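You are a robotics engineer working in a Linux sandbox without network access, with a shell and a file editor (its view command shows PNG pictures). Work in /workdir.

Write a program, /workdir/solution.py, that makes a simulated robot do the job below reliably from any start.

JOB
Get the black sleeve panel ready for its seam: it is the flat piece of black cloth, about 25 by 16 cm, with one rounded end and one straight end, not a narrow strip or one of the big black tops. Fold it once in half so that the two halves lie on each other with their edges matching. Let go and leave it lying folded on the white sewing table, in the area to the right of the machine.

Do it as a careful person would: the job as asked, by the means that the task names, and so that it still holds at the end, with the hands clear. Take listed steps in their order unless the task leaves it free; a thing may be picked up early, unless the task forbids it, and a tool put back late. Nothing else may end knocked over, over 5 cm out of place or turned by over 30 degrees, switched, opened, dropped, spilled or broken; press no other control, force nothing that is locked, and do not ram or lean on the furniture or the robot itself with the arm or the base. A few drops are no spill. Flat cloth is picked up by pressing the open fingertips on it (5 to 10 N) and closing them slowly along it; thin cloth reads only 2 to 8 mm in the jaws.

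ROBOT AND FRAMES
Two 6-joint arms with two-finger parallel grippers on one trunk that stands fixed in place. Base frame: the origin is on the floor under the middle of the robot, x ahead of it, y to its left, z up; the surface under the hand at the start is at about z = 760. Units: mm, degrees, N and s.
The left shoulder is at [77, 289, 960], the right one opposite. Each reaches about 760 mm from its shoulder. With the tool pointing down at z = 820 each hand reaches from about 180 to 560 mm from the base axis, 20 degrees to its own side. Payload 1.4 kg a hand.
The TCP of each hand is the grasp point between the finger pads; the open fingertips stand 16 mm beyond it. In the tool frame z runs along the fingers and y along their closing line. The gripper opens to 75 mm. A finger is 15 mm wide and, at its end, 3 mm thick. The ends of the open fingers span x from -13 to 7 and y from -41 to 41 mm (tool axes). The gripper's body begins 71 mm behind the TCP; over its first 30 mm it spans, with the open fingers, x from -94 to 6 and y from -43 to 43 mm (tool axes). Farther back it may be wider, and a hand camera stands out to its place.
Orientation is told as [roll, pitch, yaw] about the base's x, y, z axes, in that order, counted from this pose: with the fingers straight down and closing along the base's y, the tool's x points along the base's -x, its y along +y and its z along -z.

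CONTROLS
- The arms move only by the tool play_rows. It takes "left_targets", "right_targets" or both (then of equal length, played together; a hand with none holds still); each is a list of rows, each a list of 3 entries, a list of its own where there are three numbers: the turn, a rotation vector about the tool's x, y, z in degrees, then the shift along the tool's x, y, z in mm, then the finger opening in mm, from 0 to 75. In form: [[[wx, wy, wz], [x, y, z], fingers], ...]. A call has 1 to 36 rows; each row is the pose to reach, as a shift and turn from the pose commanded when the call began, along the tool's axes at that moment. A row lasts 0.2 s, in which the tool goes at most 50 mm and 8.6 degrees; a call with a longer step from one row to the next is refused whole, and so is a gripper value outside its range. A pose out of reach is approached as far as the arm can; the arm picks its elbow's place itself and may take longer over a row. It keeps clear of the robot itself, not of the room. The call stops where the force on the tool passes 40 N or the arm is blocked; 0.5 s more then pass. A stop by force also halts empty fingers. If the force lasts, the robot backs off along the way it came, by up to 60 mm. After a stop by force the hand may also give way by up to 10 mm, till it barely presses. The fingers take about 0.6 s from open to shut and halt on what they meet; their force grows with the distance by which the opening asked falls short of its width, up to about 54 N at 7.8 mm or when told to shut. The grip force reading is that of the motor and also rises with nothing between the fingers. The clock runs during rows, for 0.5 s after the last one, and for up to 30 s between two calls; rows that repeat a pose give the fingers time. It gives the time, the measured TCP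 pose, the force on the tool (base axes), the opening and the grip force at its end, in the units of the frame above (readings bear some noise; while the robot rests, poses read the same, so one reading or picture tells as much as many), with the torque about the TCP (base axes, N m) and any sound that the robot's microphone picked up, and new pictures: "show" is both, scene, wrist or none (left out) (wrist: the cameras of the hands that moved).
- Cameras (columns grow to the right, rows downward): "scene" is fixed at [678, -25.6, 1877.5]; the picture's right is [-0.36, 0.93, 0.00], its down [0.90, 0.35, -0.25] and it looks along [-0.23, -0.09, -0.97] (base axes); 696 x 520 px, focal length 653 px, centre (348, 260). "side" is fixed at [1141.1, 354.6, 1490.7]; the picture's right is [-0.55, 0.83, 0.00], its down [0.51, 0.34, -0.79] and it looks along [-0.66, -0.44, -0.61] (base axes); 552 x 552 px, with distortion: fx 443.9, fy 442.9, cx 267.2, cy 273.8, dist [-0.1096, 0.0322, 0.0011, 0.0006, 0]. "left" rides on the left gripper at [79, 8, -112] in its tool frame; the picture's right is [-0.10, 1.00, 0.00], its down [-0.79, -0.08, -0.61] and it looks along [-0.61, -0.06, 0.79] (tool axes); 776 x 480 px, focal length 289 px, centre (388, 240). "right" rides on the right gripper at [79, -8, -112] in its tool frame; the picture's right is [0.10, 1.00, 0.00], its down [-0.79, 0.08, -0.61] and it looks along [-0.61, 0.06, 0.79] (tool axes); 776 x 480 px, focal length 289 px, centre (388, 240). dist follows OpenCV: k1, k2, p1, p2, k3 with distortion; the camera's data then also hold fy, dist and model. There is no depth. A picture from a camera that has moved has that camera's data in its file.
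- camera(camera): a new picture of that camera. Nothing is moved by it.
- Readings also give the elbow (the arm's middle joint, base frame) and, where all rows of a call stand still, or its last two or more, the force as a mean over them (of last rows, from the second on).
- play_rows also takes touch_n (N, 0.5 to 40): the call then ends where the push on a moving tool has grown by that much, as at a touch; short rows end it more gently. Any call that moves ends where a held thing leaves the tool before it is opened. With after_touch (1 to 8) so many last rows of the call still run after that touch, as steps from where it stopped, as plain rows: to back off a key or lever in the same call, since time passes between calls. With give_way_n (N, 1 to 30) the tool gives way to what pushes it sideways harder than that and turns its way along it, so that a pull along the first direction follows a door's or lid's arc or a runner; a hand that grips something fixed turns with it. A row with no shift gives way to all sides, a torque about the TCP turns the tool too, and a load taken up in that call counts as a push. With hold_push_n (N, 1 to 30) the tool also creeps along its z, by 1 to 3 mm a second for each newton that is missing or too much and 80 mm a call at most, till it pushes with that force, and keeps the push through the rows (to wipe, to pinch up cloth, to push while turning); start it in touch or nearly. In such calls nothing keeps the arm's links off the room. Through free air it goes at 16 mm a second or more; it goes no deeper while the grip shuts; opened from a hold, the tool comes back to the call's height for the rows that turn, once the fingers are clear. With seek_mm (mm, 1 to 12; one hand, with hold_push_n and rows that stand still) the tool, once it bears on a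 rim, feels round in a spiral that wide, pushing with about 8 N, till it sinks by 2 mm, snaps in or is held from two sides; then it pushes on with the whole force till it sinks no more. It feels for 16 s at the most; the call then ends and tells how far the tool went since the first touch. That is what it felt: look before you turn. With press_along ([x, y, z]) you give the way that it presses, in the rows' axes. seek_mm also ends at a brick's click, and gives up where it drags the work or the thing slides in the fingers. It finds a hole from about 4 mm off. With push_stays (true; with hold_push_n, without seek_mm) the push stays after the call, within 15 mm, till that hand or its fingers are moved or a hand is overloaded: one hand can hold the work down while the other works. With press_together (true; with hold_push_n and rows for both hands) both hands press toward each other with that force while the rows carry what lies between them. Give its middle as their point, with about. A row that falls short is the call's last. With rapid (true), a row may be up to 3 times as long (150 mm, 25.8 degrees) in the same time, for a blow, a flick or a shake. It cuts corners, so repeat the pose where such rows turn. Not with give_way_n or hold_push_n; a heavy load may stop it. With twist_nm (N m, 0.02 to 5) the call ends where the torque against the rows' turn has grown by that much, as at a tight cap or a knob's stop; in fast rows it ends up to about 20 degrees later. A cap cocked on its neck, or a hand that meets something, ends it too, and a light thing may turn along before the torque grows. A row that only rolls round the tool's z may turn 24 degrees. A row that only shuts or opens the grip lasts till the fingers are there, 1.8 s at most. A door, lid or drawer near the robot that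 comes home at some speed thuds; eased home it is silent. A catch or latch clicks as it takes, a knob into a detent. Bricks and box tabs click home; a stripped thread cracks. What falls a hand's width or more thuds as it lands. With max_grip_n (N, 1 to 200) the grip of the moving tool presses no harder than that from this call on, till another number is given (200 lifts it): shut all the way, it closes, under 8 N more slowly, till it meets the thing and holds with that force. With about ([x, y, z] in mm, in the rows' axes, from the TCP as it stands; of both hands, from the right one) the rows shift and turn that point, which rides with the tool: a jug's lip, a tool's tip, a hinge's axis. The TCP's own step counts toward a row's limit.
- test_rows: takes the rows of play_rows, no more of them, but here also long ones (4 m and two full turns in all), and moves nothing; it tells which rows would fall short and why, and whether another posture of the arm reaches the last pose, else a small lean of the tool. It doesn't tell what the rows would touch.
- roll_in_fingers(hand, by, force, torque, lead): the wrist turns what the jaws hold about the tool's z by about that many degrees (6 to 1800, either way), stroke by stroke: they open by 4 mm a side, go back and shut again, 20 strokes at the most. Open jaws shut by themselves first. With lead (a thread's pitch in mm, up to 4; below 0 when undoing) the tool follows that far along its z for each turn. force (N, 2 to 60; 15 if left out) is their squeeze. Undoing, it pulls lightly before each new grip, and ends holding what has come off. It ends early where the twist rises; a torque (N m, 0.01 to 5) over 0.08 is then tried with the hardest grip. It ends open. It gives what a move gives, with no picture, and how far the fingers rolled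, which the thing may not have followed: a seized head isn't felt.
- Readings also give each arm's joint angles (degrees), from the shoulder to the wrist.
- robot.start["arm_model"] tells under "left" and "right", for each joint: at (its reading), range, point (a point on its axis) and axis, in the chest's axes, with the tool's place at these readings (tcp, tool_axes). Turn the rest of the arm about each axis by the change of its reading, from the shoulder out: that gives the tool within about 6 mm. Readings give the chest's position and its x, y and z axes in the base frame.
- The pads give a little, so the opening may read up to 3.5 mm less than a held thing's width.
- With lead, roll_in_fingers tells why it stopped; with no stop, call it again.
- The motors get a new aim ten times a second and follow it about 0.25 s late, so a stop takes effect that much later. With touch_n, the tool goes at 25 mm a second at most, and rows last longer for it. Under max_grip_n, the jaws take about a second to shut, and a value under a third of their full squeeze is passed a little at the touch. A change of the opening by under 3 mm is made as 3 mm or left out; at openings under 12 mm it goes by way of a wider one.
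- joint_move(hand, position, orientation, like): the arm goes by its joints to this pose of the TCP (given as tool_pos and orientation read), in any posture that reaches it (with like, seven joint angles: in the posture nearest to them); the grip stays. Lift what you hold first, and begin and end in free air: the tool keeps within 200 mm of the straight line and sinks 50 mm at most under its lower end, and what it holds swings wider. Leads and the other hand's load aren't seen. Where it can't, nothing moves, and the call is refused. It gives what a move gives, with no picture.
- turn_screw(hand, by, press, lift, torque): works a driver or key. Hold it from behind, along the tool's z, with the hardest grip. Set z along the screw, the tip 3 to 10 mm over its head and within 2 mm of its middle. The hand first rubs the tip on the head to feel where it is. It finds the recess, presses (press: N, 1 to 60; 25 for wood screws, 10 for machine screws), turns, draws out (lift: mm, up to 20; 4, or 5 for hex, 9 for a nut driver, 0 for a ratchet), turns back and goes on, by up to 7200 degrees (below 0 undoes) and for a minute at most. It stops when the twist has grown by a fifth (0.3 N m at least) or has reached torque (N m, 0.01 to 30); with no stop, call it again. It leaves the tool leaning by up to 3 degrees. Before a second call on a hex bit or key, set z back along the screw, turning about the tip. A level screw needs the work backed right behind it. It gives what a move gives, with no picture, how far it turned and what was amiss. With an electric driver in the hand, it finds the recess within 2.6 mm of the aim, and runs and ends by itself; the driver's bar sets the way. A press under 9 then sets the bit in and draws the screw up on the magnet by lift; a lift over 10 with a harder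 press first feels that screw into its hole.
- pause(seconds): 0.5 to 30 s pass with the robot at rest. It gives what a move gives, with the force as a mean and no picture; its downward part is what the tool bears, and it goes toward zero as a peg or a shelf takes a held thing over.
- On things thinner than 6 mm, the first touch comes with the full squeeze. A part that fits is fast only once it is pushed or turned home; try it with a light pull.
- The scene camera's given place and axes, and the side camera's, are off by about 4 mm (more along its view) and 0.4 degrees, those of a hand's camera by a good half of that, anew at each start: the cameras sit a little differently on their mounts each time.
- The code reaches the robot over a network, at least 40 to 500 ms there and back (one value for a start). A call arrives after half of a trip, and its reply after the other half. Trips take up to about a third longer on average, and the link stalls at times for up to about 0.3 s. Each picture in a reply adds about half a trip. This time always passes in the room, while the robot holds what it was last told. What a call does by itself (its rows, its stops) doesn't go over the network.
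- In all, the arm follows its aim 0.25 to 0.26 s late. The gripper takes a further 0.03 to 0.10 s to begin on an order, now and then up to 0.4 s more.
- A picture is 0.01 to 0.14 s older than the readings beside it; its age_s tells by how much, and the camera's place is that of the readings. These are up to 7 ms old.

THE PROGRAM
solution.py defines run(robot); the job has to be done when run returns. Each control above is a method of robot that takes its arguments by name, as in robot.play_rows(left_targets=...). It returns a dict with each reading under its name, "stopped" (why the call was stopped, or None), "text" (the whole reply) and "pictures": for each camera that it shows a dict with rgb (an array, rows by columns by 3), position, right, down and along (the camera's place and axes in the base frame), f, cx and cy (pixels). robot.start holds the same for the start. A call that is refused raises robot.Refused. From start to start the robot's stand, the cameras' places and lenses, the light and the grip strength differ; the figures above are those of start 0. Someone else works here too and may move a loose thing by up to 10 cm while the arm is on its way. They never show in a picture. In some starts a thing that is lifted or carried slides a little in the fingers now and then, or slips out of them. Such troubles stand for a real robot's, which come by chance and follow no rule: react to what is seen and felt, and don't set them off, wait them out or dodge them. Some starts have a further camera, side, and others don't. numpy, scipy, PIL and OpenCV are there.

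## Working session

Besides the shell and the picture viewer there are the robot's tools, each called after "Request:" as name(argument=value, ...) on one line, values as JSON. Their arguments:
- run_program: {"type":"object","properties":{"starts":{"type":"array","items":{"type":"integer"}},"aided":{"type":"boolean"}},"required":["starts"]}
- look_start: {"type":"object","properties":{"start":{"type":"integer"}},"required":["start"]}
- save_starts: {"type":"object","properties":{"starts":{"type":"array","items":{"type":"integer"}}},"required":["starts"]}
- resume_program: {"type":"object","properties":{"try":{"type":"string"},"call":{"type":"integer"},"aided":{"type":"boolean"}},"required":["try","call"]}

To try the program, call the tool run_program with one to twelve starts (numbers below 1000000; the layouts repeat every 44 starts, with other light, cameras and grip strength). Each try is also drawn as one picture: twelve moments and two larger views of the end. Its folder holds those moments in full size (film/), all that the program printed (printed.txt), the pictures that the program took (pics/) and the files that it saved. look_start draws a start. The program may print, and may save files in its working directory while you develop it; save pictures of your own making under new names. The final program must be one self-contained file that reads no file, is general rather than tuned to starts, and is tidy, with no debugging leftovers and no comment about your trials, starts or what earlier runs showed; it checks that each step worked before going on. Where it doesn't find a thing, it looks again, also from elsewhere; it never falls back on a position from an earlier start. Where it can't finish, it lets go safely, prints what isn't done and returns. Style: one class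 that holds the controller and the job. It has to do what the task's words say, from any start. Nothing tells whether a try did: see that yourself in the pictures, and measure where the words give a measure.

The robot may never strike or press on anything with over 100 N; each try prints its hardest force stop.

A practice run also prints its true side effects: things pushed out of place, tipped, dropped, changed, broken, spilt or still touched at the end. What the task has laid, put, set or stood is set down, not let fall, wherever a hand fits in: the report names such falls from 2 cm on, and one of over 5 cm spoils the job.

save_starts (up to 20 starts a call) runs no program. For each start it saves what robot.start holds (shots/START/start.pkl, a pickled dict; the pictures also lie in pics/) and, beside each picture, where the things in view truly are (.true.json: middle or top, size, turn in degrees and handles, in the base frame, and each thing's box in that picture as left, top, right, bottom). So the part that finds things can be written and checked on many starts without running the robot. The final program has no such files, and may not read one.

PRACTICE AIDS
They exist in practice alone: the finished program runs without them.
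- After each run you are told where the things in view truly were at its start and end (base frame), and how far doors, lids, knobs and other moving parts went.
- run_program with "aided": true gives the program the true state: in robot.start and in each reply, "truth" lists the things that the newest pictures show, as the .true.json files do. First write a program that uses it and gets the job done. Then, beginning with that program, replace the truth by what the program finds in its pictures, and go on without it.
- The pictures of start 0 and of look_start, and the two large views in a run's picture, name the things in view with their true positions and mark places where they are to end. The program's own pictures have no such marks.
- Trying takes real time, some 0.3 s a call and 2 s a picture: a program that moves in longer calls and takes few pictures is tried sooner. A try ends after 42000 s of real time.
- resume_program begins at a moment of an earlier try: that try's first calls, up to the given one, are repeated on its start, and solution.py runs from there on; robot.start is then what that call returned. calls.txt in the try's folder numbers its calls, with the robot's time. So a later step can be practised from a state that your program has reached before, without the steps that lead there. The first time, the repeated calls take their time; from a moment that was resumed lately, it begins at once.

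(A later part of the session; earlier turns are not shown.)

View /workdir/dev/r.png

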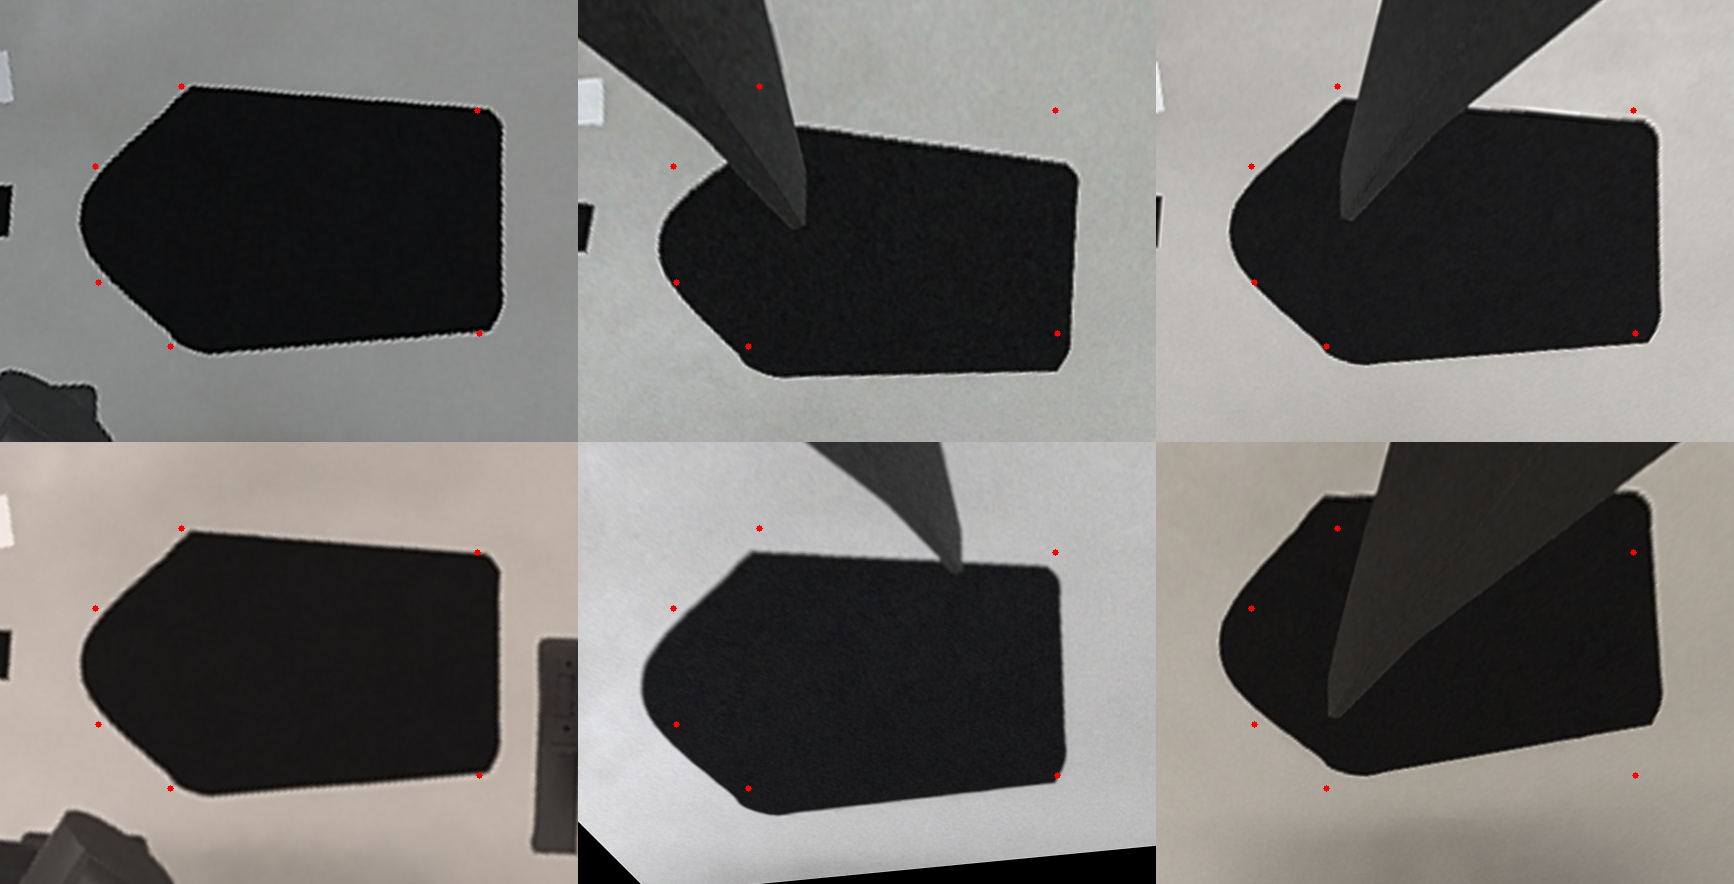

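```bash
cd /workdir; cat > dev/base.py <<'E'
import numpy as np, cv2, pickle, os, time
from scipy.spatial.transform import Rotation as Rot
R0=np.diag([-1.,1.,-1.])
def rpy(o): return Rot.from_euler('xyz',o,degrees=True).as_matrix()@R0
def to_rpy(R): return Rot.from_matrix(R@R0.T).as_euler('xyz',degrees=True)
class Ctl:
    def __init__(s,robot):
        s.robot=robot; s.last=robot.start; s.log=[]
        s.cmd={h:s.read(h) for h in ('left','right')}
        s.grip={h:75. for h in s.cmd}
        s.rec('start',robot.start)
    def rec(s,tag,r):
        s.log.append((tag,{k:v for k,v in r.items()},{h:(p.copy(),R.copy()) for h,(p,R) in s.cmd.items()}))
    def save(s): pickle.dump(s.log,open('log.pkl','wb'))
    def read(s,h): return np.array(s.last[h+'_tool_pos'],float),rpy(s.last[h+'_orientation'])
    def say(s,tag):
        r=s.last; t=f"{tag} t={r['clock']} st={r['stopped']}"
        for h in ('left','right'):
            p,R=s.cmd[h]
            t+=f"\n   {h[0]} cmd {np.round(p,1)} {np.round(to_rpy(R),1)} rd {r[h+'_tool_pos']} {r[h+'_orientation']} F {r[h+'_wrist_force']} w {r[h+'_gripper_width']} g {r[h+'_gripper_force']}"
        print(t)
    def play(s,paths,tag='',**kw):
        a={}
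        for h,path in paths.items():
            p0,Rr=s.cmd[h]
            a[h+'_targets']=[[Rot.from_matrix(Rr.T@R).as_rotvec(degrees=True).tolist(),(Rr.T@(p-p0)).tolist(),float(g)] for p,R,g in path]
        r=s.robot.play_rows(**a,**kw); s.last=r
        for h,path in paths.items():
            s.cmd[h]=(path[-1][0].copy(),path[-1][1].copy()); s.grip[h]=path[-1][2]
        s.rec(tag,r); s.say(tag); return r
    def move(s,goals,step=35,turn=7,hold=1,tag='',**kw):
        n=1
        for h,(p,R,g) in goals.items():
            p0,Rr=s.cmd[h]
            n=max(n,int(np.ceil(np.linalg.norm(np.array(p)-p0)/step)),int(np.ceil(np.degrees(Rot.from_matrix(Rr.T@R).magnitude())/turn)))
        paths={}
        for h,(p,R,g) in goals.items():
            p0,Rr=s.cmd[h]; w=Rot.from_matrix(Rr.T@R).as_rotvec(); p=np.array(p,float)
            paths[h]=[(p0+(p-p0)*min(1,k/n),Rr@Rot.from_rotvec(w*min(1,k/n)).as_matrix(),g) for k in range(1,n+1+hold)]
        return s.play(paths,tag=tag,**kw)
    def cam(s,c):
        r=s.robot.camera(camera=c); s.log.append(('cam '+c,dict(r),None)); return r['pictures'][c]
E
cat > dev/e1.py <<'E'
def run(robot):
    print(os.getcwd(), os.path.exists('/workdir/dev'), [m for m in dir(robot) if m[0]!='_'])
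    c=Ctl(robot)
    r=c.move({'right':([380,-130,860],rpy([0,0,85]),40),'left':([300,250,950],rpy([0,0,-85]),40)},tag='over',show='both')
    print(r['text']); print(r.keys()); print(r.get('truth'))
    r=c.move({'right':([360,-100,800],rpy([0,0,85]),40)},tag='low',show='both')
    r=c.move({'right':([360,-100,765],rpy([0,0,85]),40)},tag='touch',touch_n=6,step=4,show='both')
    print(r['text'])
    c.cmd['right']=c.read('right')
    p,R=c.cmd['right']
    r=c.play({'right':[(p,R,40)]*5},tag='press',hold_push_n=7,show='both')
    print(r['text'])
    r=c.play({'right':[(p,R,g) for g in np.linspace(36,0,10)]+[(p,R,0)]*3},tag='close',hold_push_n=7,show='both')
    print(r['text'])
    r=c.move({'right':(p+[0,0,30],R,0)},tag='lift',step=10,show='both')
    r=c.move({'right':(p+[30,0,60],R,0)},tag='lift',step=10,show='both')
    r=c.move({'right':(p+[70,0,70],R,0)},tag='lift',step=10,show='both')
    r=c.move({'right':(p+[130,0,20],R,0)},tag='lift',step=10,show='both')
    r=c.move({'right':(p+[130,0,20],R,30)},tag='open',step=10,hold=3,show='both')
    r=c.move({'right':(p+[130,0,100],R,30)},tag='up',step=20,show='both')
    r=c.move({'right':([300,-250,950],R,30)},tag='away',show='both')
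    c.save()
E
cat dev/base.py dev/e1.py > solution.py
```

```text
(no output)
```

Request:
run_program(starts=[0], aided=true)

```text
start 0: the program ran to its end; ended at 30 s after 12 calls; force stops 0; side effects: none; picture: runs/003_start0/film.png
truly, at the start (base frame, mm): cut sleeve panel middle [430.0, -70.0, 761.0], its own corners [[364.0, -182.0, 761.0], [495.0, -181.0, 761.0], [509.0, -7.0, 761.0], [356.0, 0.0, 761.0]], 100% lying open; sewing table wing top [570.0, -70.0, 760.0], turned -90.0 degrees; feather trim middle [438.0, 230.0, 761.0], its own corners [[420.0, 359.0, 761.0], [420.0, 101.0, 761.0], [450.0, 99.0, 761.0], [450.0, 361.0, 761.0]], 100% lying open; feather trim middle [508.0, 225.0, 761.0], its own corners [[495.0, 351.0, 761.0], [500.0, 98.0, 761.0], [530.0, 102.0, 761.0], [525.0, 349.0, 761.0]], 100% lying open; handwheel middle [515.0, 408.0, 910.0], turned to 0.0 degrees (shut 0.0, open 360.0); lint brush middle [630.0, 157.0, 765.0], turned -82.0 degrees; empty bobbin middle [594.0, 330.0, 768.0], turned -90.0 degrees; bobbin middle [624.0, 296.0, 768.0], turned -90.0 degrees; bobbin tray middle [610.0, 330.0, 767.0], turned -90.0 degrees; empty bobbin middle [594.0, 364.0, 768.0], turned -90.0 degrees; reverse lever middle [431.0, 500.0, 816.0], turned to -0.0 degrees (shut 0.0, open 24.0); bobbin middle [627.0, 360.0, 768.0], turned -90.0 degrees
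truly, at the end (base frame, mm): cut sleeve panel middle [469.0, -60.0, 765.0], its own corners [[462.0, -172.0, 761.0], [502.0, -159.0, 761.0], [520.0, 14.0, 766.0], [440.0, -49.0, 771.0]], 59% lying open; sewing table wing top [570.0, -70.0, 760.0], turned -90.0 degrees; feather trim middle [438.0, 230.0, 761.0], its own corners [[420.0, 359.0, 761.0], [420.0, 101.0, 761.0], [450.0, 99.0, 761.0], [450.0, 361.0, 761.0]], 100% lying open; handwheel middle [515.0, 408.0, 910.0], turned to 0.0 degrees (shut 0.0, open 360.0); feather trim middle [508.0, 225.0, 761.0], its own corners [[495.0, 351.0, 761.0], [500.0, 98.0, 761.0], [530.0, 102.0, 761.0], [525.0, 349.0, 761.0]], 100% lying open; empty bobbin middle [594.0, 330.0, 768.0], turned -90.0 degrees; iron heat dial middle [575.0, -470.0, 848.0], turned to 0.0 degrees (shut 0.0, open 270.0); empty bobbin middle [594.0, 364.0, 768.0], turned -90.0 degrees; bobbin tray middle [610.0, 330.0, 767.0], turned -90.0 degrees; bobbin middle [624.0, 296.0, 768.0], turned -90.0 degrees; iron middle [560.0, -470.0, 845.0], turned 0.0 degrees; iron cord middle [621.0, -376.0, 769.0]; silicone iron rest middle [560.0, -470.0, 764.0], turned -90.0 degrees; bobbin middle [627.0, 360.0, 768.0], turned -90.0 degrees; lint brush middle [630.0, 157.0, 765.0], turned -82.0 degrees
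truly, parts that move: handwheel turns from 0 (shut) to 360 (open) degrees: 0 at the start, 0 to 0 on the way, 0 at the end; reverse lever turns from 0 (shut) to 24 (open) degrees: -0 at the start, -0 to -0 on the way, -0 at the end; iron heat dial turns from 0 (shut) to 270 (open) degrees: 0 at the start, 0 to 0 on the way, 0 at the end; side table isolator turns from 0 (shut) to 90 (open) degrees: 90 at the start, 90 to 90 on the way, 90 at the end
_torque: [0.06, -0.03, 0.05]
left_gripper_width: 40.0
left_gripper_force: 0.0
left_joint angles: [21.3, -1.4, 0.0, 112.9, 68.9, 90.1, -63.5]
left_elbow: [73.1, 294.9, 1224.1]
right_tool_pos: [364.3, -97.4, 772.1]
right_orientation: [-1.4, 0.0, 85.1]
right_wrist_force: [-2.4, -0.5, 9.3]
right_mean force: [-2.87, -1.01, 9.89]
right_torque: [0.13, -0.1, 0.0]
right_gripper_width: 2.1
right_gripper_force: 9.5
right_joint angles: [39.1, 39.6, 0.0, 100.9, 38.5, 91.0, -46.1]
right_elbow: [206.1, -180.9, 1163.1]
right joints allow a turn about the tool's z of: [170.0, -70.0]
chest position: [-0.0, 0.0, 959.9]
chest axes: [[1.0, 0.0, 0.0002], [0.0, 1.0, 0.0], [-0.0002, 0.0, 1.0]]
lift t=18.6 st=None
   l cmd [300. 250. 950.] [  0.   0. -85.] rd [299.9, 249.1, 949.6] [-0.4, 0.3, -84.8] F [2.1, -1.8, 0.9] w 40.0 g 0.0
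   r cmd [362.6 -98.5 803.9] [-0.4 -0.3 84.9] rd [357.4, -101.8, 777.8] [0.2, 1.0, 85.2] F [2.3, 1.4, -1.8] w 2.1 g 10.2
lift t=20.4 st=None
   l cmd [300. 250. 950.] [  0.   0. -85.] rd [299.8, 249.1, 949.6] [-0.4, 0.3, -84.8] F [1.8, -1.9, 0.7] w 40.0 g 0.0
   r cmd [392.6 -98.5 833.9] [-0.4 -0.3 84.9] rd [390.0, -99.5, 814.0] [-0.6, 0.2, 85.1] F [-2.9, -1.5, 0.3] w 2.1 g 9.6
lift t=22.2 st=None
   l cmd [300. 250. 950.] [  0.   0. -85.] rd [299.8, 249.1, 949.6] [-0.4, 0.3, -84.8] F [1.5, -1.2, 0.5] w 40.0 g 0.0
   r cmd [432.6 -98.5 843.9] [-0.4 -0.3 84.9] rd [429.7, -99.2, 825.3] [-0.8, 0.2, 85.1] F [-3.8, -2.1, 0.0] w 2.1 g 9.6
lift t=24.6 st=None
   l cmd [300. 250. 950.] [  0.   0. -85.] rd [299.8, 248.9, 949.7] [-0.4, 0.3, -84.8] F [2.7, -0.8, -0.2] w 40.0 g 0.0
   r cmd [492.6 -98.5 793.9] [-0.4 -0.3 84.9] rd [490.2, -98.7, 776.7] [-0.8, 0.2, 85.1] F [-6.1, -2.2, 0.9] w 2.1 g 9.6
open t=26.2 st=None
   l cmd [300. 250. 950.] [  0.   0. -85.] rd [299.7, 248.9, 949.7] [-0.4, 0.3, -84.8] F [1.8, -1.5, 0.1] w 40.0 g 0.0
   r cmd [492.6 -98.5 793.9] [-0.4 -0.3 84.9] rd [490.1, -98.5, 776.7] [-0.8, 0.2, 85.1] F [-4.5, -1.4, 1.5] w 30.2 g 0.1
up t=27.9 st=None
   l cmd [300. 250. 950.] [  0.   0. -85.] rd [299.7, 248.9, 949.7] [-0.4, 0.3, -84.8] F [1.8, -1.4, 1.1] w 40.0 g 0.1
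   r cmd [492.6 -98.5 873.9] [-0.4 -0.3 84.9] rd [487.6, -101.0, 843.2] [0.5, 1.0, 85.1] F [-0.2, 1.1, -1.0] w 30.2 g 0.0
away t=30.3 st=None
   l cmd [300. 250. 950.] [  0.   0. -85.] rd [299.6, 248.9, 949.7] [-0.4, 0.3, -84.8] F [2.1, -1.5, 1.0] w 40.0 g 0.1
   r cmd [ 300. -250.  950.] [-0.4 -0.3 84.9] rd [301.3, -250.1, 930.6] [-0.5, 0.4, 85.1] F [3.5, 1.5, 1.5] w 30.2 g 0.0
```

```bash
cd /workdir; ls runs runs/003_start0 runs/003_start0/*/ | head -90; cut -c1-260 runs/003_start0/printed.txt | grep -v '^left_\|^chest' | head -90; cat runs/003_start0/calls.txt | cut -c1-200
```

```text
runs:
003_start0

runs/003_start0:
calls.txt
film
film.png
log.pkl
pics
printed.txt
solution.py

runs/003_start0/film/:
00_0s.png
01_3s.png
02_5s.png
03_9s.png
04_17s.png
05_19s.png
06_20s.png
07_22s.png
08_25s.png
09_28s.png
10_30s.png
11_30s.png

runs/003_start0/pics/:
000_left.json
000_left.png
000_right.json
000_right.png
000_scene.json
000_scene.png
000_side.json
000_side.png
001_left.json
001_left.png
001_right.json
001_right.png
001_scene.json
001_scene.png
002_right.json
002_right.png
002_scene.json
002_scene.png
003_right.json
003_right.png
003_scene.json
003_scene.png
004_right.json
004_right.png
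004_scene.json
004_scene.png
005_right.json
005_right.png
005_scene.json
005_scene.png
006_right.json
006_right.png
006_scene.json
006_scene.png
007_right.json
007_right.png
007_scene.json
007_scene.png
008_right.json
008_right.png
008_scene.json
008_scene.png
009_right.json
009_right.png
009_scene.json
009_scene.png
010_right.json
010_right.png
010_scene.json
010_scene.png
011_right.json
011_right.png
011_scene.json
011_scene.png
012_right.json
012_right.png
012_scene.json
012_scene.png
/workdir/runs/003_start0 True ['Refused', 'start']
over t=3.4 st=None
   l cmd [300. 250. 950.] [  0.   0. -85.] rd [300.2, 248.6, 949.9] [-0.4, 0.3, -84.9] F [2.6, -2.1, 1.0] w 40.0 g 0.0
   r cmd [ 380. -130.  860.] [ 0.  0. 85.] rd [382.2, -130.5, 864.9] [-0.6, -0.5, 84.2] F [-0.3, 0.3, 1.7] w 40.0 g 0.2
clock: 3.4
right_tool_pos: [382.2, -130.5, 864.9]
right_orientation: [-0.6, -0.5, 84.2]
right_wrist_force: [-0.3, 0.3, 1.7]
right_torque: [-0.07, 0.02, -0.01]
right_gripper_width: 40.0
right_gripper_force: 0.2
right_joint angles: [33.1, 29.3, 0.0, 94.1, 55.8, 90.0, -51.1]
right_elbow: [185.1, -218.9, 1189.9]
left joints allow a turn about the tool's z of: [50.0, -200.0]
right joints allow a turn about the tool's z of: [180.0, -60.0]
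dict_keys(['stopped', 'text', 'clock', 'left_tool_pos', 'left_orientation', 'left_wrist_force', 'left_torque', 'left_gripper_width', 'left_gripper_force', 'left_joint angles', 'left_elbow', 'right_tool_pos', 'right_orientation', 'right_wrist_force', 'right_tor
[{'name': 'cut sleeve panel', 'centre': [430.0, -70.0, 761.0], 'corners': [[495.0, -181.0, 761.0], [462.0, 44.0, 761.0], [394.0, 42.0, 761.0], [364.0, -182.0, 761.0]], 'top_z': 761.0, 'own_corners': [[364.0, -182.0, 761.0], [495.0, -181.0, 761.0], [509.0, -7.0
low t=4.7 st=None
   l cmd [300. 250. 950.] [  0.   0. -85.] rd [300.2, 248.7, 949.8] [-0.4, 0.3, -84.9] F [3.6, -3.0, 1.0] w 40.0 g 0.1
   r cmd [ 360. -100.  800.] [ 0.  0. 85.] rd [361.6, -97.8, 804.8] [-0.4, -0.4, 85.0] F [0.1, -0.1, 1.6] w 40.0 g 0.1
touch t=7.3 st=None
   l cmd [300. 250. 950.] [  0.   0. -85.] rd [300.1, 248.7, 949.8] [-0.4, 0.3, -84.9] F [3.2, -1.9, 0.8] w 40.0 g 0.1
   r cmd [ 360. -100.  765.] [ 0.  0. 85.] rd [362.6, -98.5, 773.9] [-0.4, -0.3, 84.9] F [-1.9, -1.4, 5.3] w 40.0 g 0.1
clock: 7.3
right_tool_pos: [362.6, -98.5, 773.9]
right_orientation: [-0.4, -0.3, 84.9]
right_wrist_force: [-1.9, -1.4, 5.3]
right_torque: [0.06, 0.08, 0.0]
right_gripper_width: 40.0
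right_gripper_force: 0.1
right_joint angles: [38.7, 39.4, 0.0, 100.8, 39.3, 90.0, -46.2]
right_elbow: [206.0, -183.0, 1164.2]
right joints allow a turn about the tool's z of: [170.0, -70.0]
press t=8.9 st=None
   l cmd [300. 250. 950.] [  0.   0. -85.] rd [300.1, 248.8, 949.8] [-0.4, 0.3, -84.9] F [1.9, -1.4, 0.3] w 40.0 g 0.1
   r cmd [362.6 -98.5 773.9] [-0.4 -0.3 84.9] rd [362.4, -98.1, 773.7] [-0.4, -0.3, 84.9] F [-2.3, -0.3, 8.7] w 40.0 g 0.2
clock: 8.9
right_tool_pos: [362.4, -98.1, 773.7]
right_orientation: [-0.4, -0.3, 84.9]
right_wrist_force: [-2.3, -0.3, 8.7]
right_mean force: [-1.12, -0.83, 7.55]
right_torque: [0.04, 0.14, 0.02]
right_gripper_width: 40.0
right_gripper_force: 0.2
right_joint angles: [38.8, 39.4, 0.0, 100.8, 39.3, 90.0, -46.2]
right_elbow: [206.0, -183.0, 1164.2]
right joints allow a turn about the tool's z of: [170.0, -70.0]
close t=17.1 st=None
   l cmd [300. 250. 950.] [  0.   0. -85.] rd [299.9, 249.0, 949.7] [-0.4, 0.3, -84.8] F [2.3, -1.0, 0.4] w 40.0 g 0.0
   r cmd [362.6 -98.5 773.9] [-0.4 -0.3 84.9] rd [364.3, -97.4, 772.1] [-1.4, 0.0, 85.1] F [-2.4, -0.5, 9.3] w 2.1 g 9.5
clock: 17.1
right_tool_pos: [364.3, -97.4, 772.1]
right_orientation: [-1.4, 0.0, 85.1]
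right_wrist_force: [-2.4, -0.5, 9.3]
right_mean force: [-2.87, -1.01, 9.89]
right_torque: [0.13, -0.1, 0.0]
right_gripper_width: 2.1
right_gripper_force: 9.5
right_joint angles: [39.1, 39.6, 0.0, 100.9, 38.5, 91.0, -46.1]
right_elbow: [206.1, -180.9, 1163.1]
right joints allow a turn about the tool's z of: [170.0, -70.0]
lift t=18.6 st=None
   l cmd [300. 250. 950.] [  0.   0. -85.] rd [299.9, 249.1, 949.6] [-0.4, 0.3, -84.8] F [2.1, -1.8, 0.9] w 40.0 g 0.0
   r cmd [362.6 -98.5 803.9] [-0.4 -0.3 84.9] rd [357.4, -101.8, 777.8] [0.2, 1.0, 85.2] F [2.3, 1.4, -1.8] w 2.1 g 10.2
lift t=20.4 st=None
   l cmd [300. 250. 950.] [  0.   0. -85.] rd [299.8, 249.1, 949.6] [-0.4, 0.3, -84.8] F [1.8, -1.9, 0.7] w 40.0 g 0.0
   r cmd [392.6 -98.5 833.9] [-0.4 -0.3 84.9] rd [390.0, -99.5, 814.0] [-0.6, 0.2, 85.1] F [-2.9, -1.5, 0.3] w 2.1 g 9.6
lift t=22.2 st=None
   l cmd [300. 250. 950.] [  0.   0. -85.] rd [299.8, 249.1, 949.6] [-0.4, 0.3, -84.8] F [1.5, -1.2, 0.5] w 40.0 g 0.0
   r cmd [432.6 -98.5 843.9] [-0.4 -0.3 84.9] rd [429.7, -99.2, 825.3] [-0.8, 0.2, 85.1] F [-3.8, -2.1, 0.0] w 2.1 g 9.6
lift t=24.6 st=None
   l cmd [300. 250. 950.] [  0.   0. -85.] rd [299.8, 248.9, 949.7] [-0.4, 0.3, -84.8] F [2.7, -0.8, -0.2] w 40.0 g 0.0
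   r cmd [492.6 -98.5 793.9] [-0.4 -0.3 84.9] rd [490.2, -98.7, 776.7] [-0.8, 0.2, 85.1] F [-6.1, -2.2, 0.9] w 2.1 g 9.6
open t=26.2 st=None
   l cmd [300. 250. 950.] [  0.   0. -85.] rd [299.7, 248.9, 949.7] [-0.4, 0.3, -84.8] F [1.8, -1.5, 0.1] w 40.0 g 0.0
   r cmd [492.6 -98.5 793.9] [-0.4 -0.3 84.9] rd [490.1, -98.5, 776.7] [-0.8, 0.2, 85.1] F [-4.5, -1.4, 1.5] w 30.2 g 0.1
up t=27.9 st=None
   l cmd [300. 250. 950.] [  0.   0. -85.] rd [299.7, 248.9, 949.7] [-0.4, 0.3, -84.8] F [1.8, -1.4, 1.1] w 40.0 g 0.1
   r cmd [492.6 -98.5 873.9] [-0.4 -0.3 84.9] rd [487.6, -101.0, 843.2] [0.5, 1.0, 85.1] F [-0.2, 1.1, -1.0] w 30.2 g 0.0
away t=30.3 st=None
   l cmd [300. 250. 950.] [  0.   0. -85.] rd [299.6, 248.9, 949.7] [-0.4, 0.3, -84.8] F [2.1, -1.5, 1.0] w 40.0 g 0.1
   r cmd [ 300. -250.  950.] [-0.4 -0.3 84.9] rd [301.3, -250.1, 930.6] [-0.5, 0.4, 85.1] F [3.5, 1.5, 1.5] w 30.2 g 0.0
1 3.4 s play_rows
2 4.7 s play_rows
3 7.3 s play_rows
4 8.9 s play_rows
5 17.1 s play_rows
6 18.6 s play_rows
7 20.4 s play_rows
8 22.2 s play_rows
9 24.6 s play_rows
10 26.2 s play_rows
11 27.9 s play_rows
12 30.3 s play_rows
```

View /workdir/runs/003_start0/film.png

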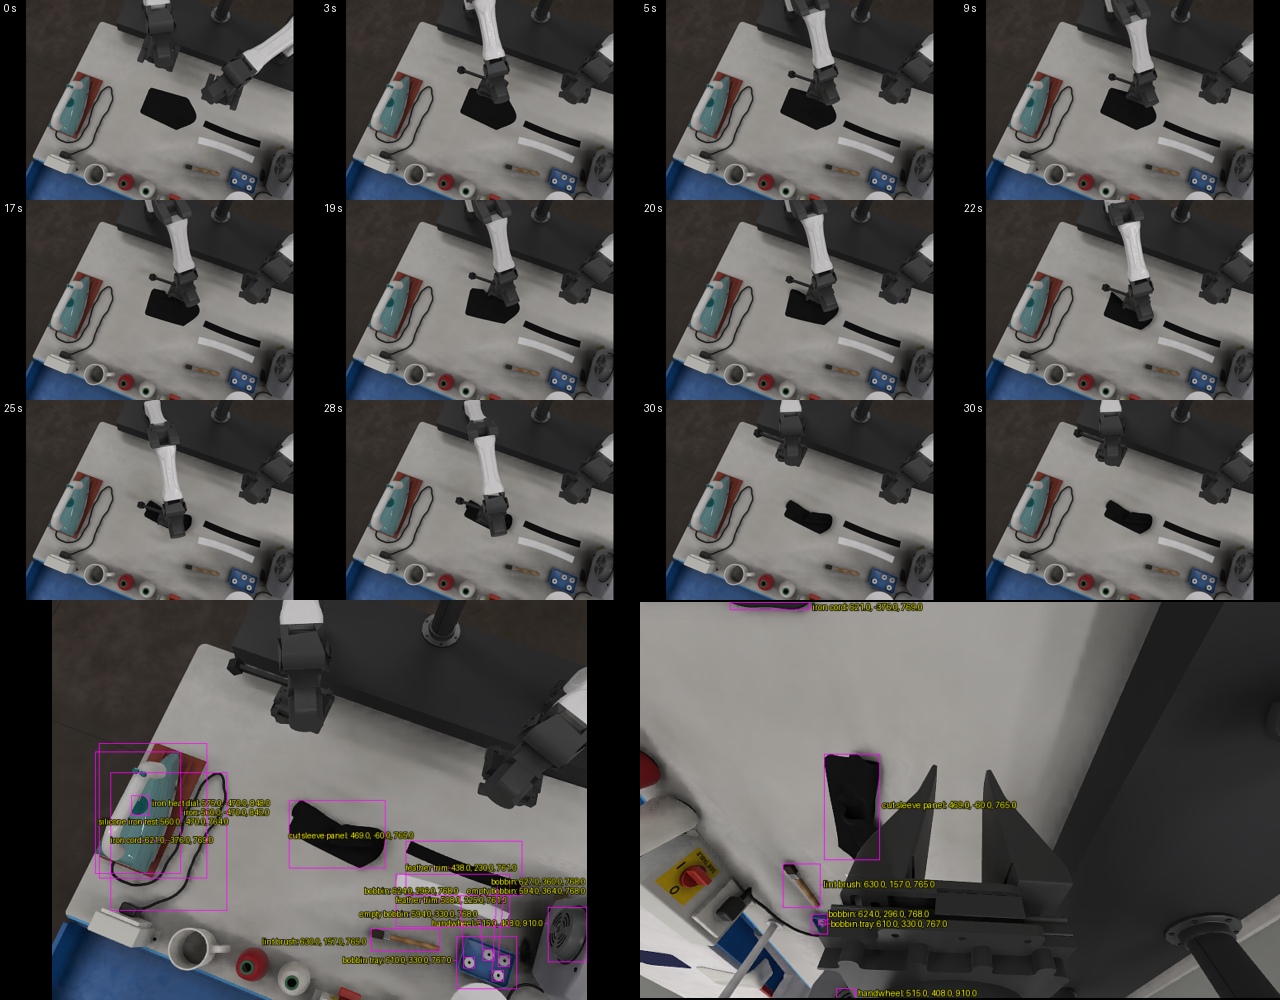

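```bash
cd /workdir; cat > dev/mont.py <<'E'
import sys,glob,cv2,numpy as np,os
# mont.py run cam cols crop(x0,y0,x1,y1) scale ids...
run,cam,cols=sys.argv[1],sys.argv[2],int(sys.argv[3])
x0,y0,x1,y1=map(int,sys.argv[4].split(',')); sc=float(sys.argv[5])
ids=[int(i) for i in sys.argv[6:]]
d=glob.glob(f'/workdir/runs/{run}*')[0]
fs=sorted(glob.glob(f'{d}/pics/*_{cam}.png'))
if ids: fs=[f for f in fs if int(os.path.basename(f)[:3]) in ids]
ims=[]
for f in fs:
    im=cv2.imread(f)[y0:y1,x0:x1]; im=(255*(im/255.)**0.55).astype(np.uint8)
    im=cv2.resize(im,None,fx=sc,fy=sc,interpolation=cv2.INTER_AREA if sc<1 else cv2.INTER_CUBIC)
    cv2.putText(im,os.path.basename(f)[:-4],(3,15),0,0.5,(0,0,255),1); ims.append(im)
while len(ims)%cols: ims.append(np.zeros_like(ims[0]))
cv2.imwrite('/workdir/dev/m.png',np.vstack([np.hstack(ims[i:i+cols]) for i in range(0,len(ims),cols)]))
E
python3 dev/mont.py 003 right 3 130,0,650,380 0.9 2 4 5 7 8 9 10 11 1
```

```text
(no output)
```

View /workdir/dev/m.png

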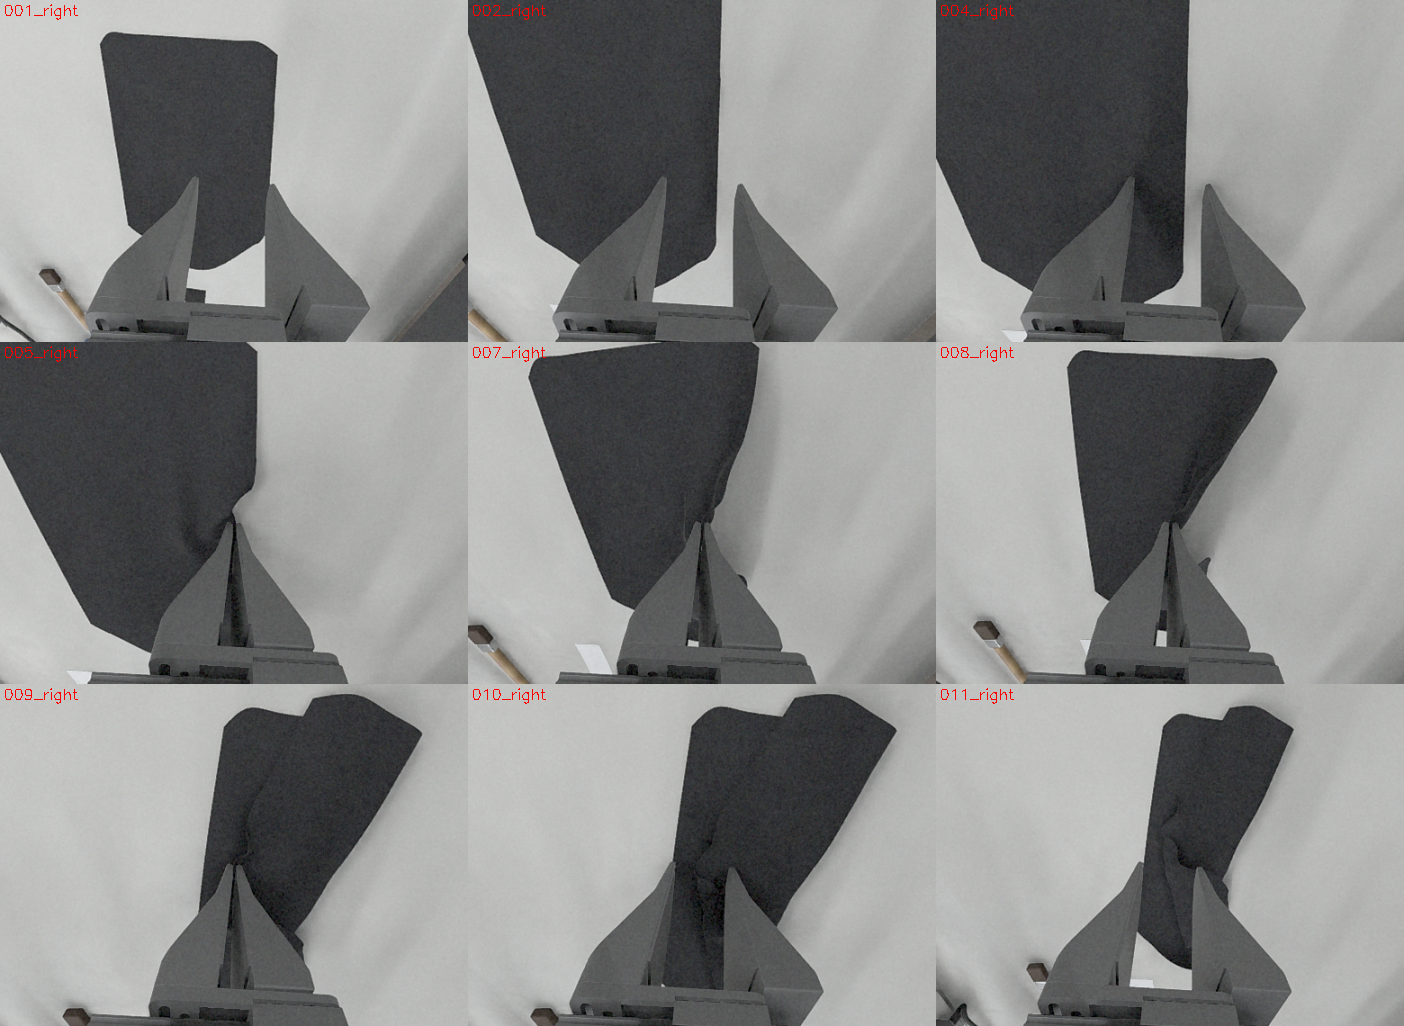

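```bash
cd /workdir; python3 -c "
import pickle
L=pickle.load(open('runs/003_start0/log.pkl','rb'))
for tag,r,c in L:
    t=[x for x in r.get('truth',[]) if 'sleeve' in x['name']]
    print(tag,t[0]['own_corners'] if t else None,t[0]['top_z'] if t else None,t[0]['lies_open'] if t else None)
print(L[2][1].keys()); print([x['name'] for x in L[2][1]['truth']])
"
python3 - <<'E'
import cv2,numpy as np
a=cv2.imread('/workdir/runs/003_start0/pics/005_right.png')[100:300,290:490]
b=cv2.imread('/workdir/runs/003_start0/pics/007_right.png')[100:300,290:490]
c=cv2.imread('/workdir/runs/003_start0/pics/011_right.png')[100:300,290:490]
im=np.hstack([a,b,c]); im=np.clip(im.astype(float)*3.2,0,255).astype(np.uint8)
cv2.imwrite('/workdir/dev/m.png',cv2.resize(im,None,fx=2.5,fy=2.5,interpolation=cv2.INTER_CUBIC))
E
```

```text
start [[364.0, -182.0, 761.0], [495.0, -181.0, 761.0], [509.0, -7.0, 761.0], [356.0, 0.0, 761.0]] 761.0 1.0
over [[364.0, -182.0, 761.0], [495.0, -181.0, 761.0], [509.0, -7.0, 761.0], [356.0, 0.0, 761.0]] 761.0 1.0
low [[364.0, -182.0, 761.0], [495.0, -181.0, 761.0], [509.0, -7.0, 761.0], [356.0, 0.0, 761.0]] 761.0 1.0
touch [[364.0, -182.0, 761.0], [495.0, -181.0, 761.0], [509.0, -7.0, 761.0], [356.0, 0.0, 761.0]] 761.0 1.0
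press [[364.0, -182.0, 761.0], [495.0, -181.0, 761.0], [509.0, -7.0, 761.0], [356.0, 0.0, 761.0]] 761.0 1.0
close [[364.0, -169.0, 761.0], [494.0, -157.0, 761.0], [481.0, 17.0, 761.0], [337.0, -17.0, 761.0]] 773.0 0.96
lift [[365.0, -177.0, 761.0], [493.0, -155.0, 761.0], [469.0, 18.0, 761.0], [327.0, -23.0, 761.0]] 776.0 0.99
lift [[375.0, -175.0, 781.0], [498.0, -154.0, 761.0], [475.0, 19.0, 761.0], [355.0, -35.0, 782.0]] 812.0 0.86
lift [[392.0, -168.0, 798.0], [501.0, -161.0, 761.0], [501.0, 13.0, 766.0], [400.0, -50.0, 781.0]] 824.0 0.7
lift [[467.0, -171.0, 761.0], [502.0, -159.0, 761.0], [520.0, 14.0, 763.0], [445.0, -50.0, 773.0]] 784.0 0.57
open [[462.0, -172.0, 761.0], [502.0, -159.0, 761.0], [520.0, 14.0, 765.0], [438.0, -48.0, 772.0]] 784.0 0.6
up [[462.0, -172.0, 761.0], [502.0, -159.0, 761.0], [520.0, 14.0, 766.0], [440.0, -49.0, 771.0]] 784.0 0.59
away [[462.0, -172.0, 761.0], [502.0, -159.0, 761.0], [520.0, 14.0, 766.0], [440.0, -49.0, 771.0]] 784.0 0.59
dict_keys(['stopped', 'text', 'clock', 'left_tool_pos', 'left_orientation', 'left_wrist_force', 'left_torque', 'left_gripper_width', 'left_gripper_force', 'left_joint angles', 'left_elbow', 'right_tool_pos', 'right_orientation', 'right_wrist_force', 'right_torque', 'right_gripper_width', 'right_gripper_force', 'right_joint angles', 'right_elbow', "right joints allow a turn about the tool's z of", 'chest position', 'chest axes', 'truth', 'pictures'])
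['cut sleeve panel', 'sewing table wing', 'feather trim', 'handwheel', 'feather trim', 'empty bobbin', 'lint brush', 'empty bobbin', 'bobbin tray', 'bobbin', 'iron cord', 'bobbin', 'thread cone', 'thread cone', 'silicone iron rest', 'iron']
```

View /workdir/dev/m.png

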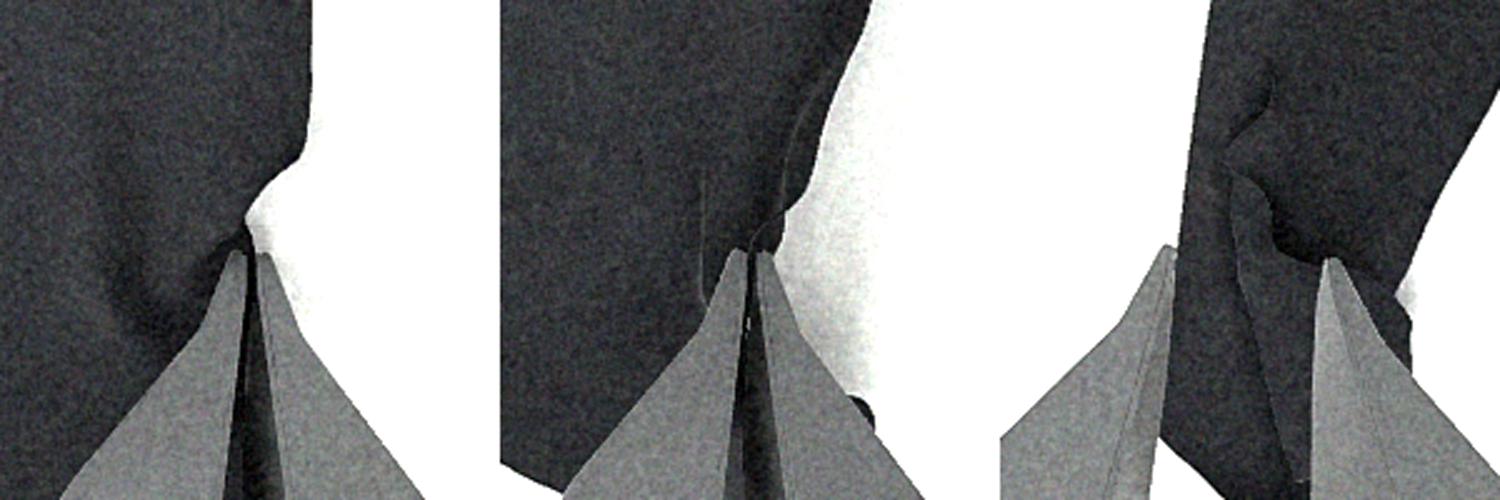

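```bash
cd /workdir; cat >> dev/base.py <<'E'
def orient(h,yaw,lean,tip=0.):
    """yaw about z; lean: body leans toward the camera side; tip: about tool x, fingers toward base +x"""
    R=rpy([0,0,yaw])
    R=R@Rot.from_euler('y',-lean,degrees=True).as_matrix()
    return Rot.from_euler('y',-tip,degrees=True).as_matrix()@R
def _test(s,goals):
    a={}
    for h,(p,R,g) in goals.items():
        p0,Rr=s.cmd[h]
        a[h+'_targets']=[[Rot.from_matrix(Rr.T@R).as_rotvec(degrees=True).tolist(),(Rr.T@(np.array(p)-p0)).tolist(),float(g)]]
    return s.robot.test_rows(**a)
Ctl.test=_test
E
cat > dev/e2.py <<'E'
def run(robot):
    c=Ctl(robot)
    s0=robot.start
    t=[x for x in s0['truth'] if 'sleeve' in x['name']][0]; C=np.array(t['centre'])
    c.move({'right':([270,-330,850],orient('right',20,0),75),'left':([250,330,850],orient('left',-20,0),75)},tag='park',show='both')
    for g in (50,25,0):
        c.move({h:(*c.cmd[h],g) for h in c.cmd},tag='sil',show='wrist',hold=0)
    def both(dr,dl,z,yaw,lean,tip,g=30):
        return {'right':(C*[1,1,0]+[dr[0],dr[1],z],orient('right',yaw,lean,tip),g),'left':(C*[1,1,0]+[dl[0],dl[1],z],orient('left',-yaw,lean,tip),g)}
    c.move(both((0,-150),(0,130),900,80,20,0),tag='cal',show='both')
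    for yaw in (90,70,50):
      for lean in (10,20,30):
        r=c.test(both((62,-100),(75,55),776,yaw,lean,0)); print('TEST far',yaw,lean,r['text'][:400])
    for yaw in (90,70):
      for lean in (20,30):
        r=c.test(both((-62,-100),(-75,55),780,yaw,lean,40)); print('TEST near',yaw,lean,r['text'][:400])
    for z,dx,lean,tip,yaw in [(860,50,25,0,80),(830,62,25,0,80),(805,62,25,0,80),(830,62,25,0,80),(850,0,25,20,80),(820,-62,25,40,80),(805,-62,25,40,80),(830,-62,25,0,80),(805,-62,25,0,80),(860,0,25,0,60)]:
        c.move(both((dx,-110),(dx*1.15,65),z,yaw,lean,tip),tag='cal',show='both' if z==805 else 'wrist',step=20)
    c.save()
E
cat dev/base.py dev/e2.py > solution.py; python3 -c "
exec(open('dev/base.py').read())
print(orient('right',90,25,0).round(2)); print(orient('right',90,25,40).round(2))"
```

```text
[[-0.   -1.    0.  ]
 [-0.91  0.    0.42]
 [-0.42  0.   -0.91]]
[[ 0.27 -0.77  0.58]
 [-0.91  0.    0.42]
 [-0.32 -0.64 -0.69]]
```

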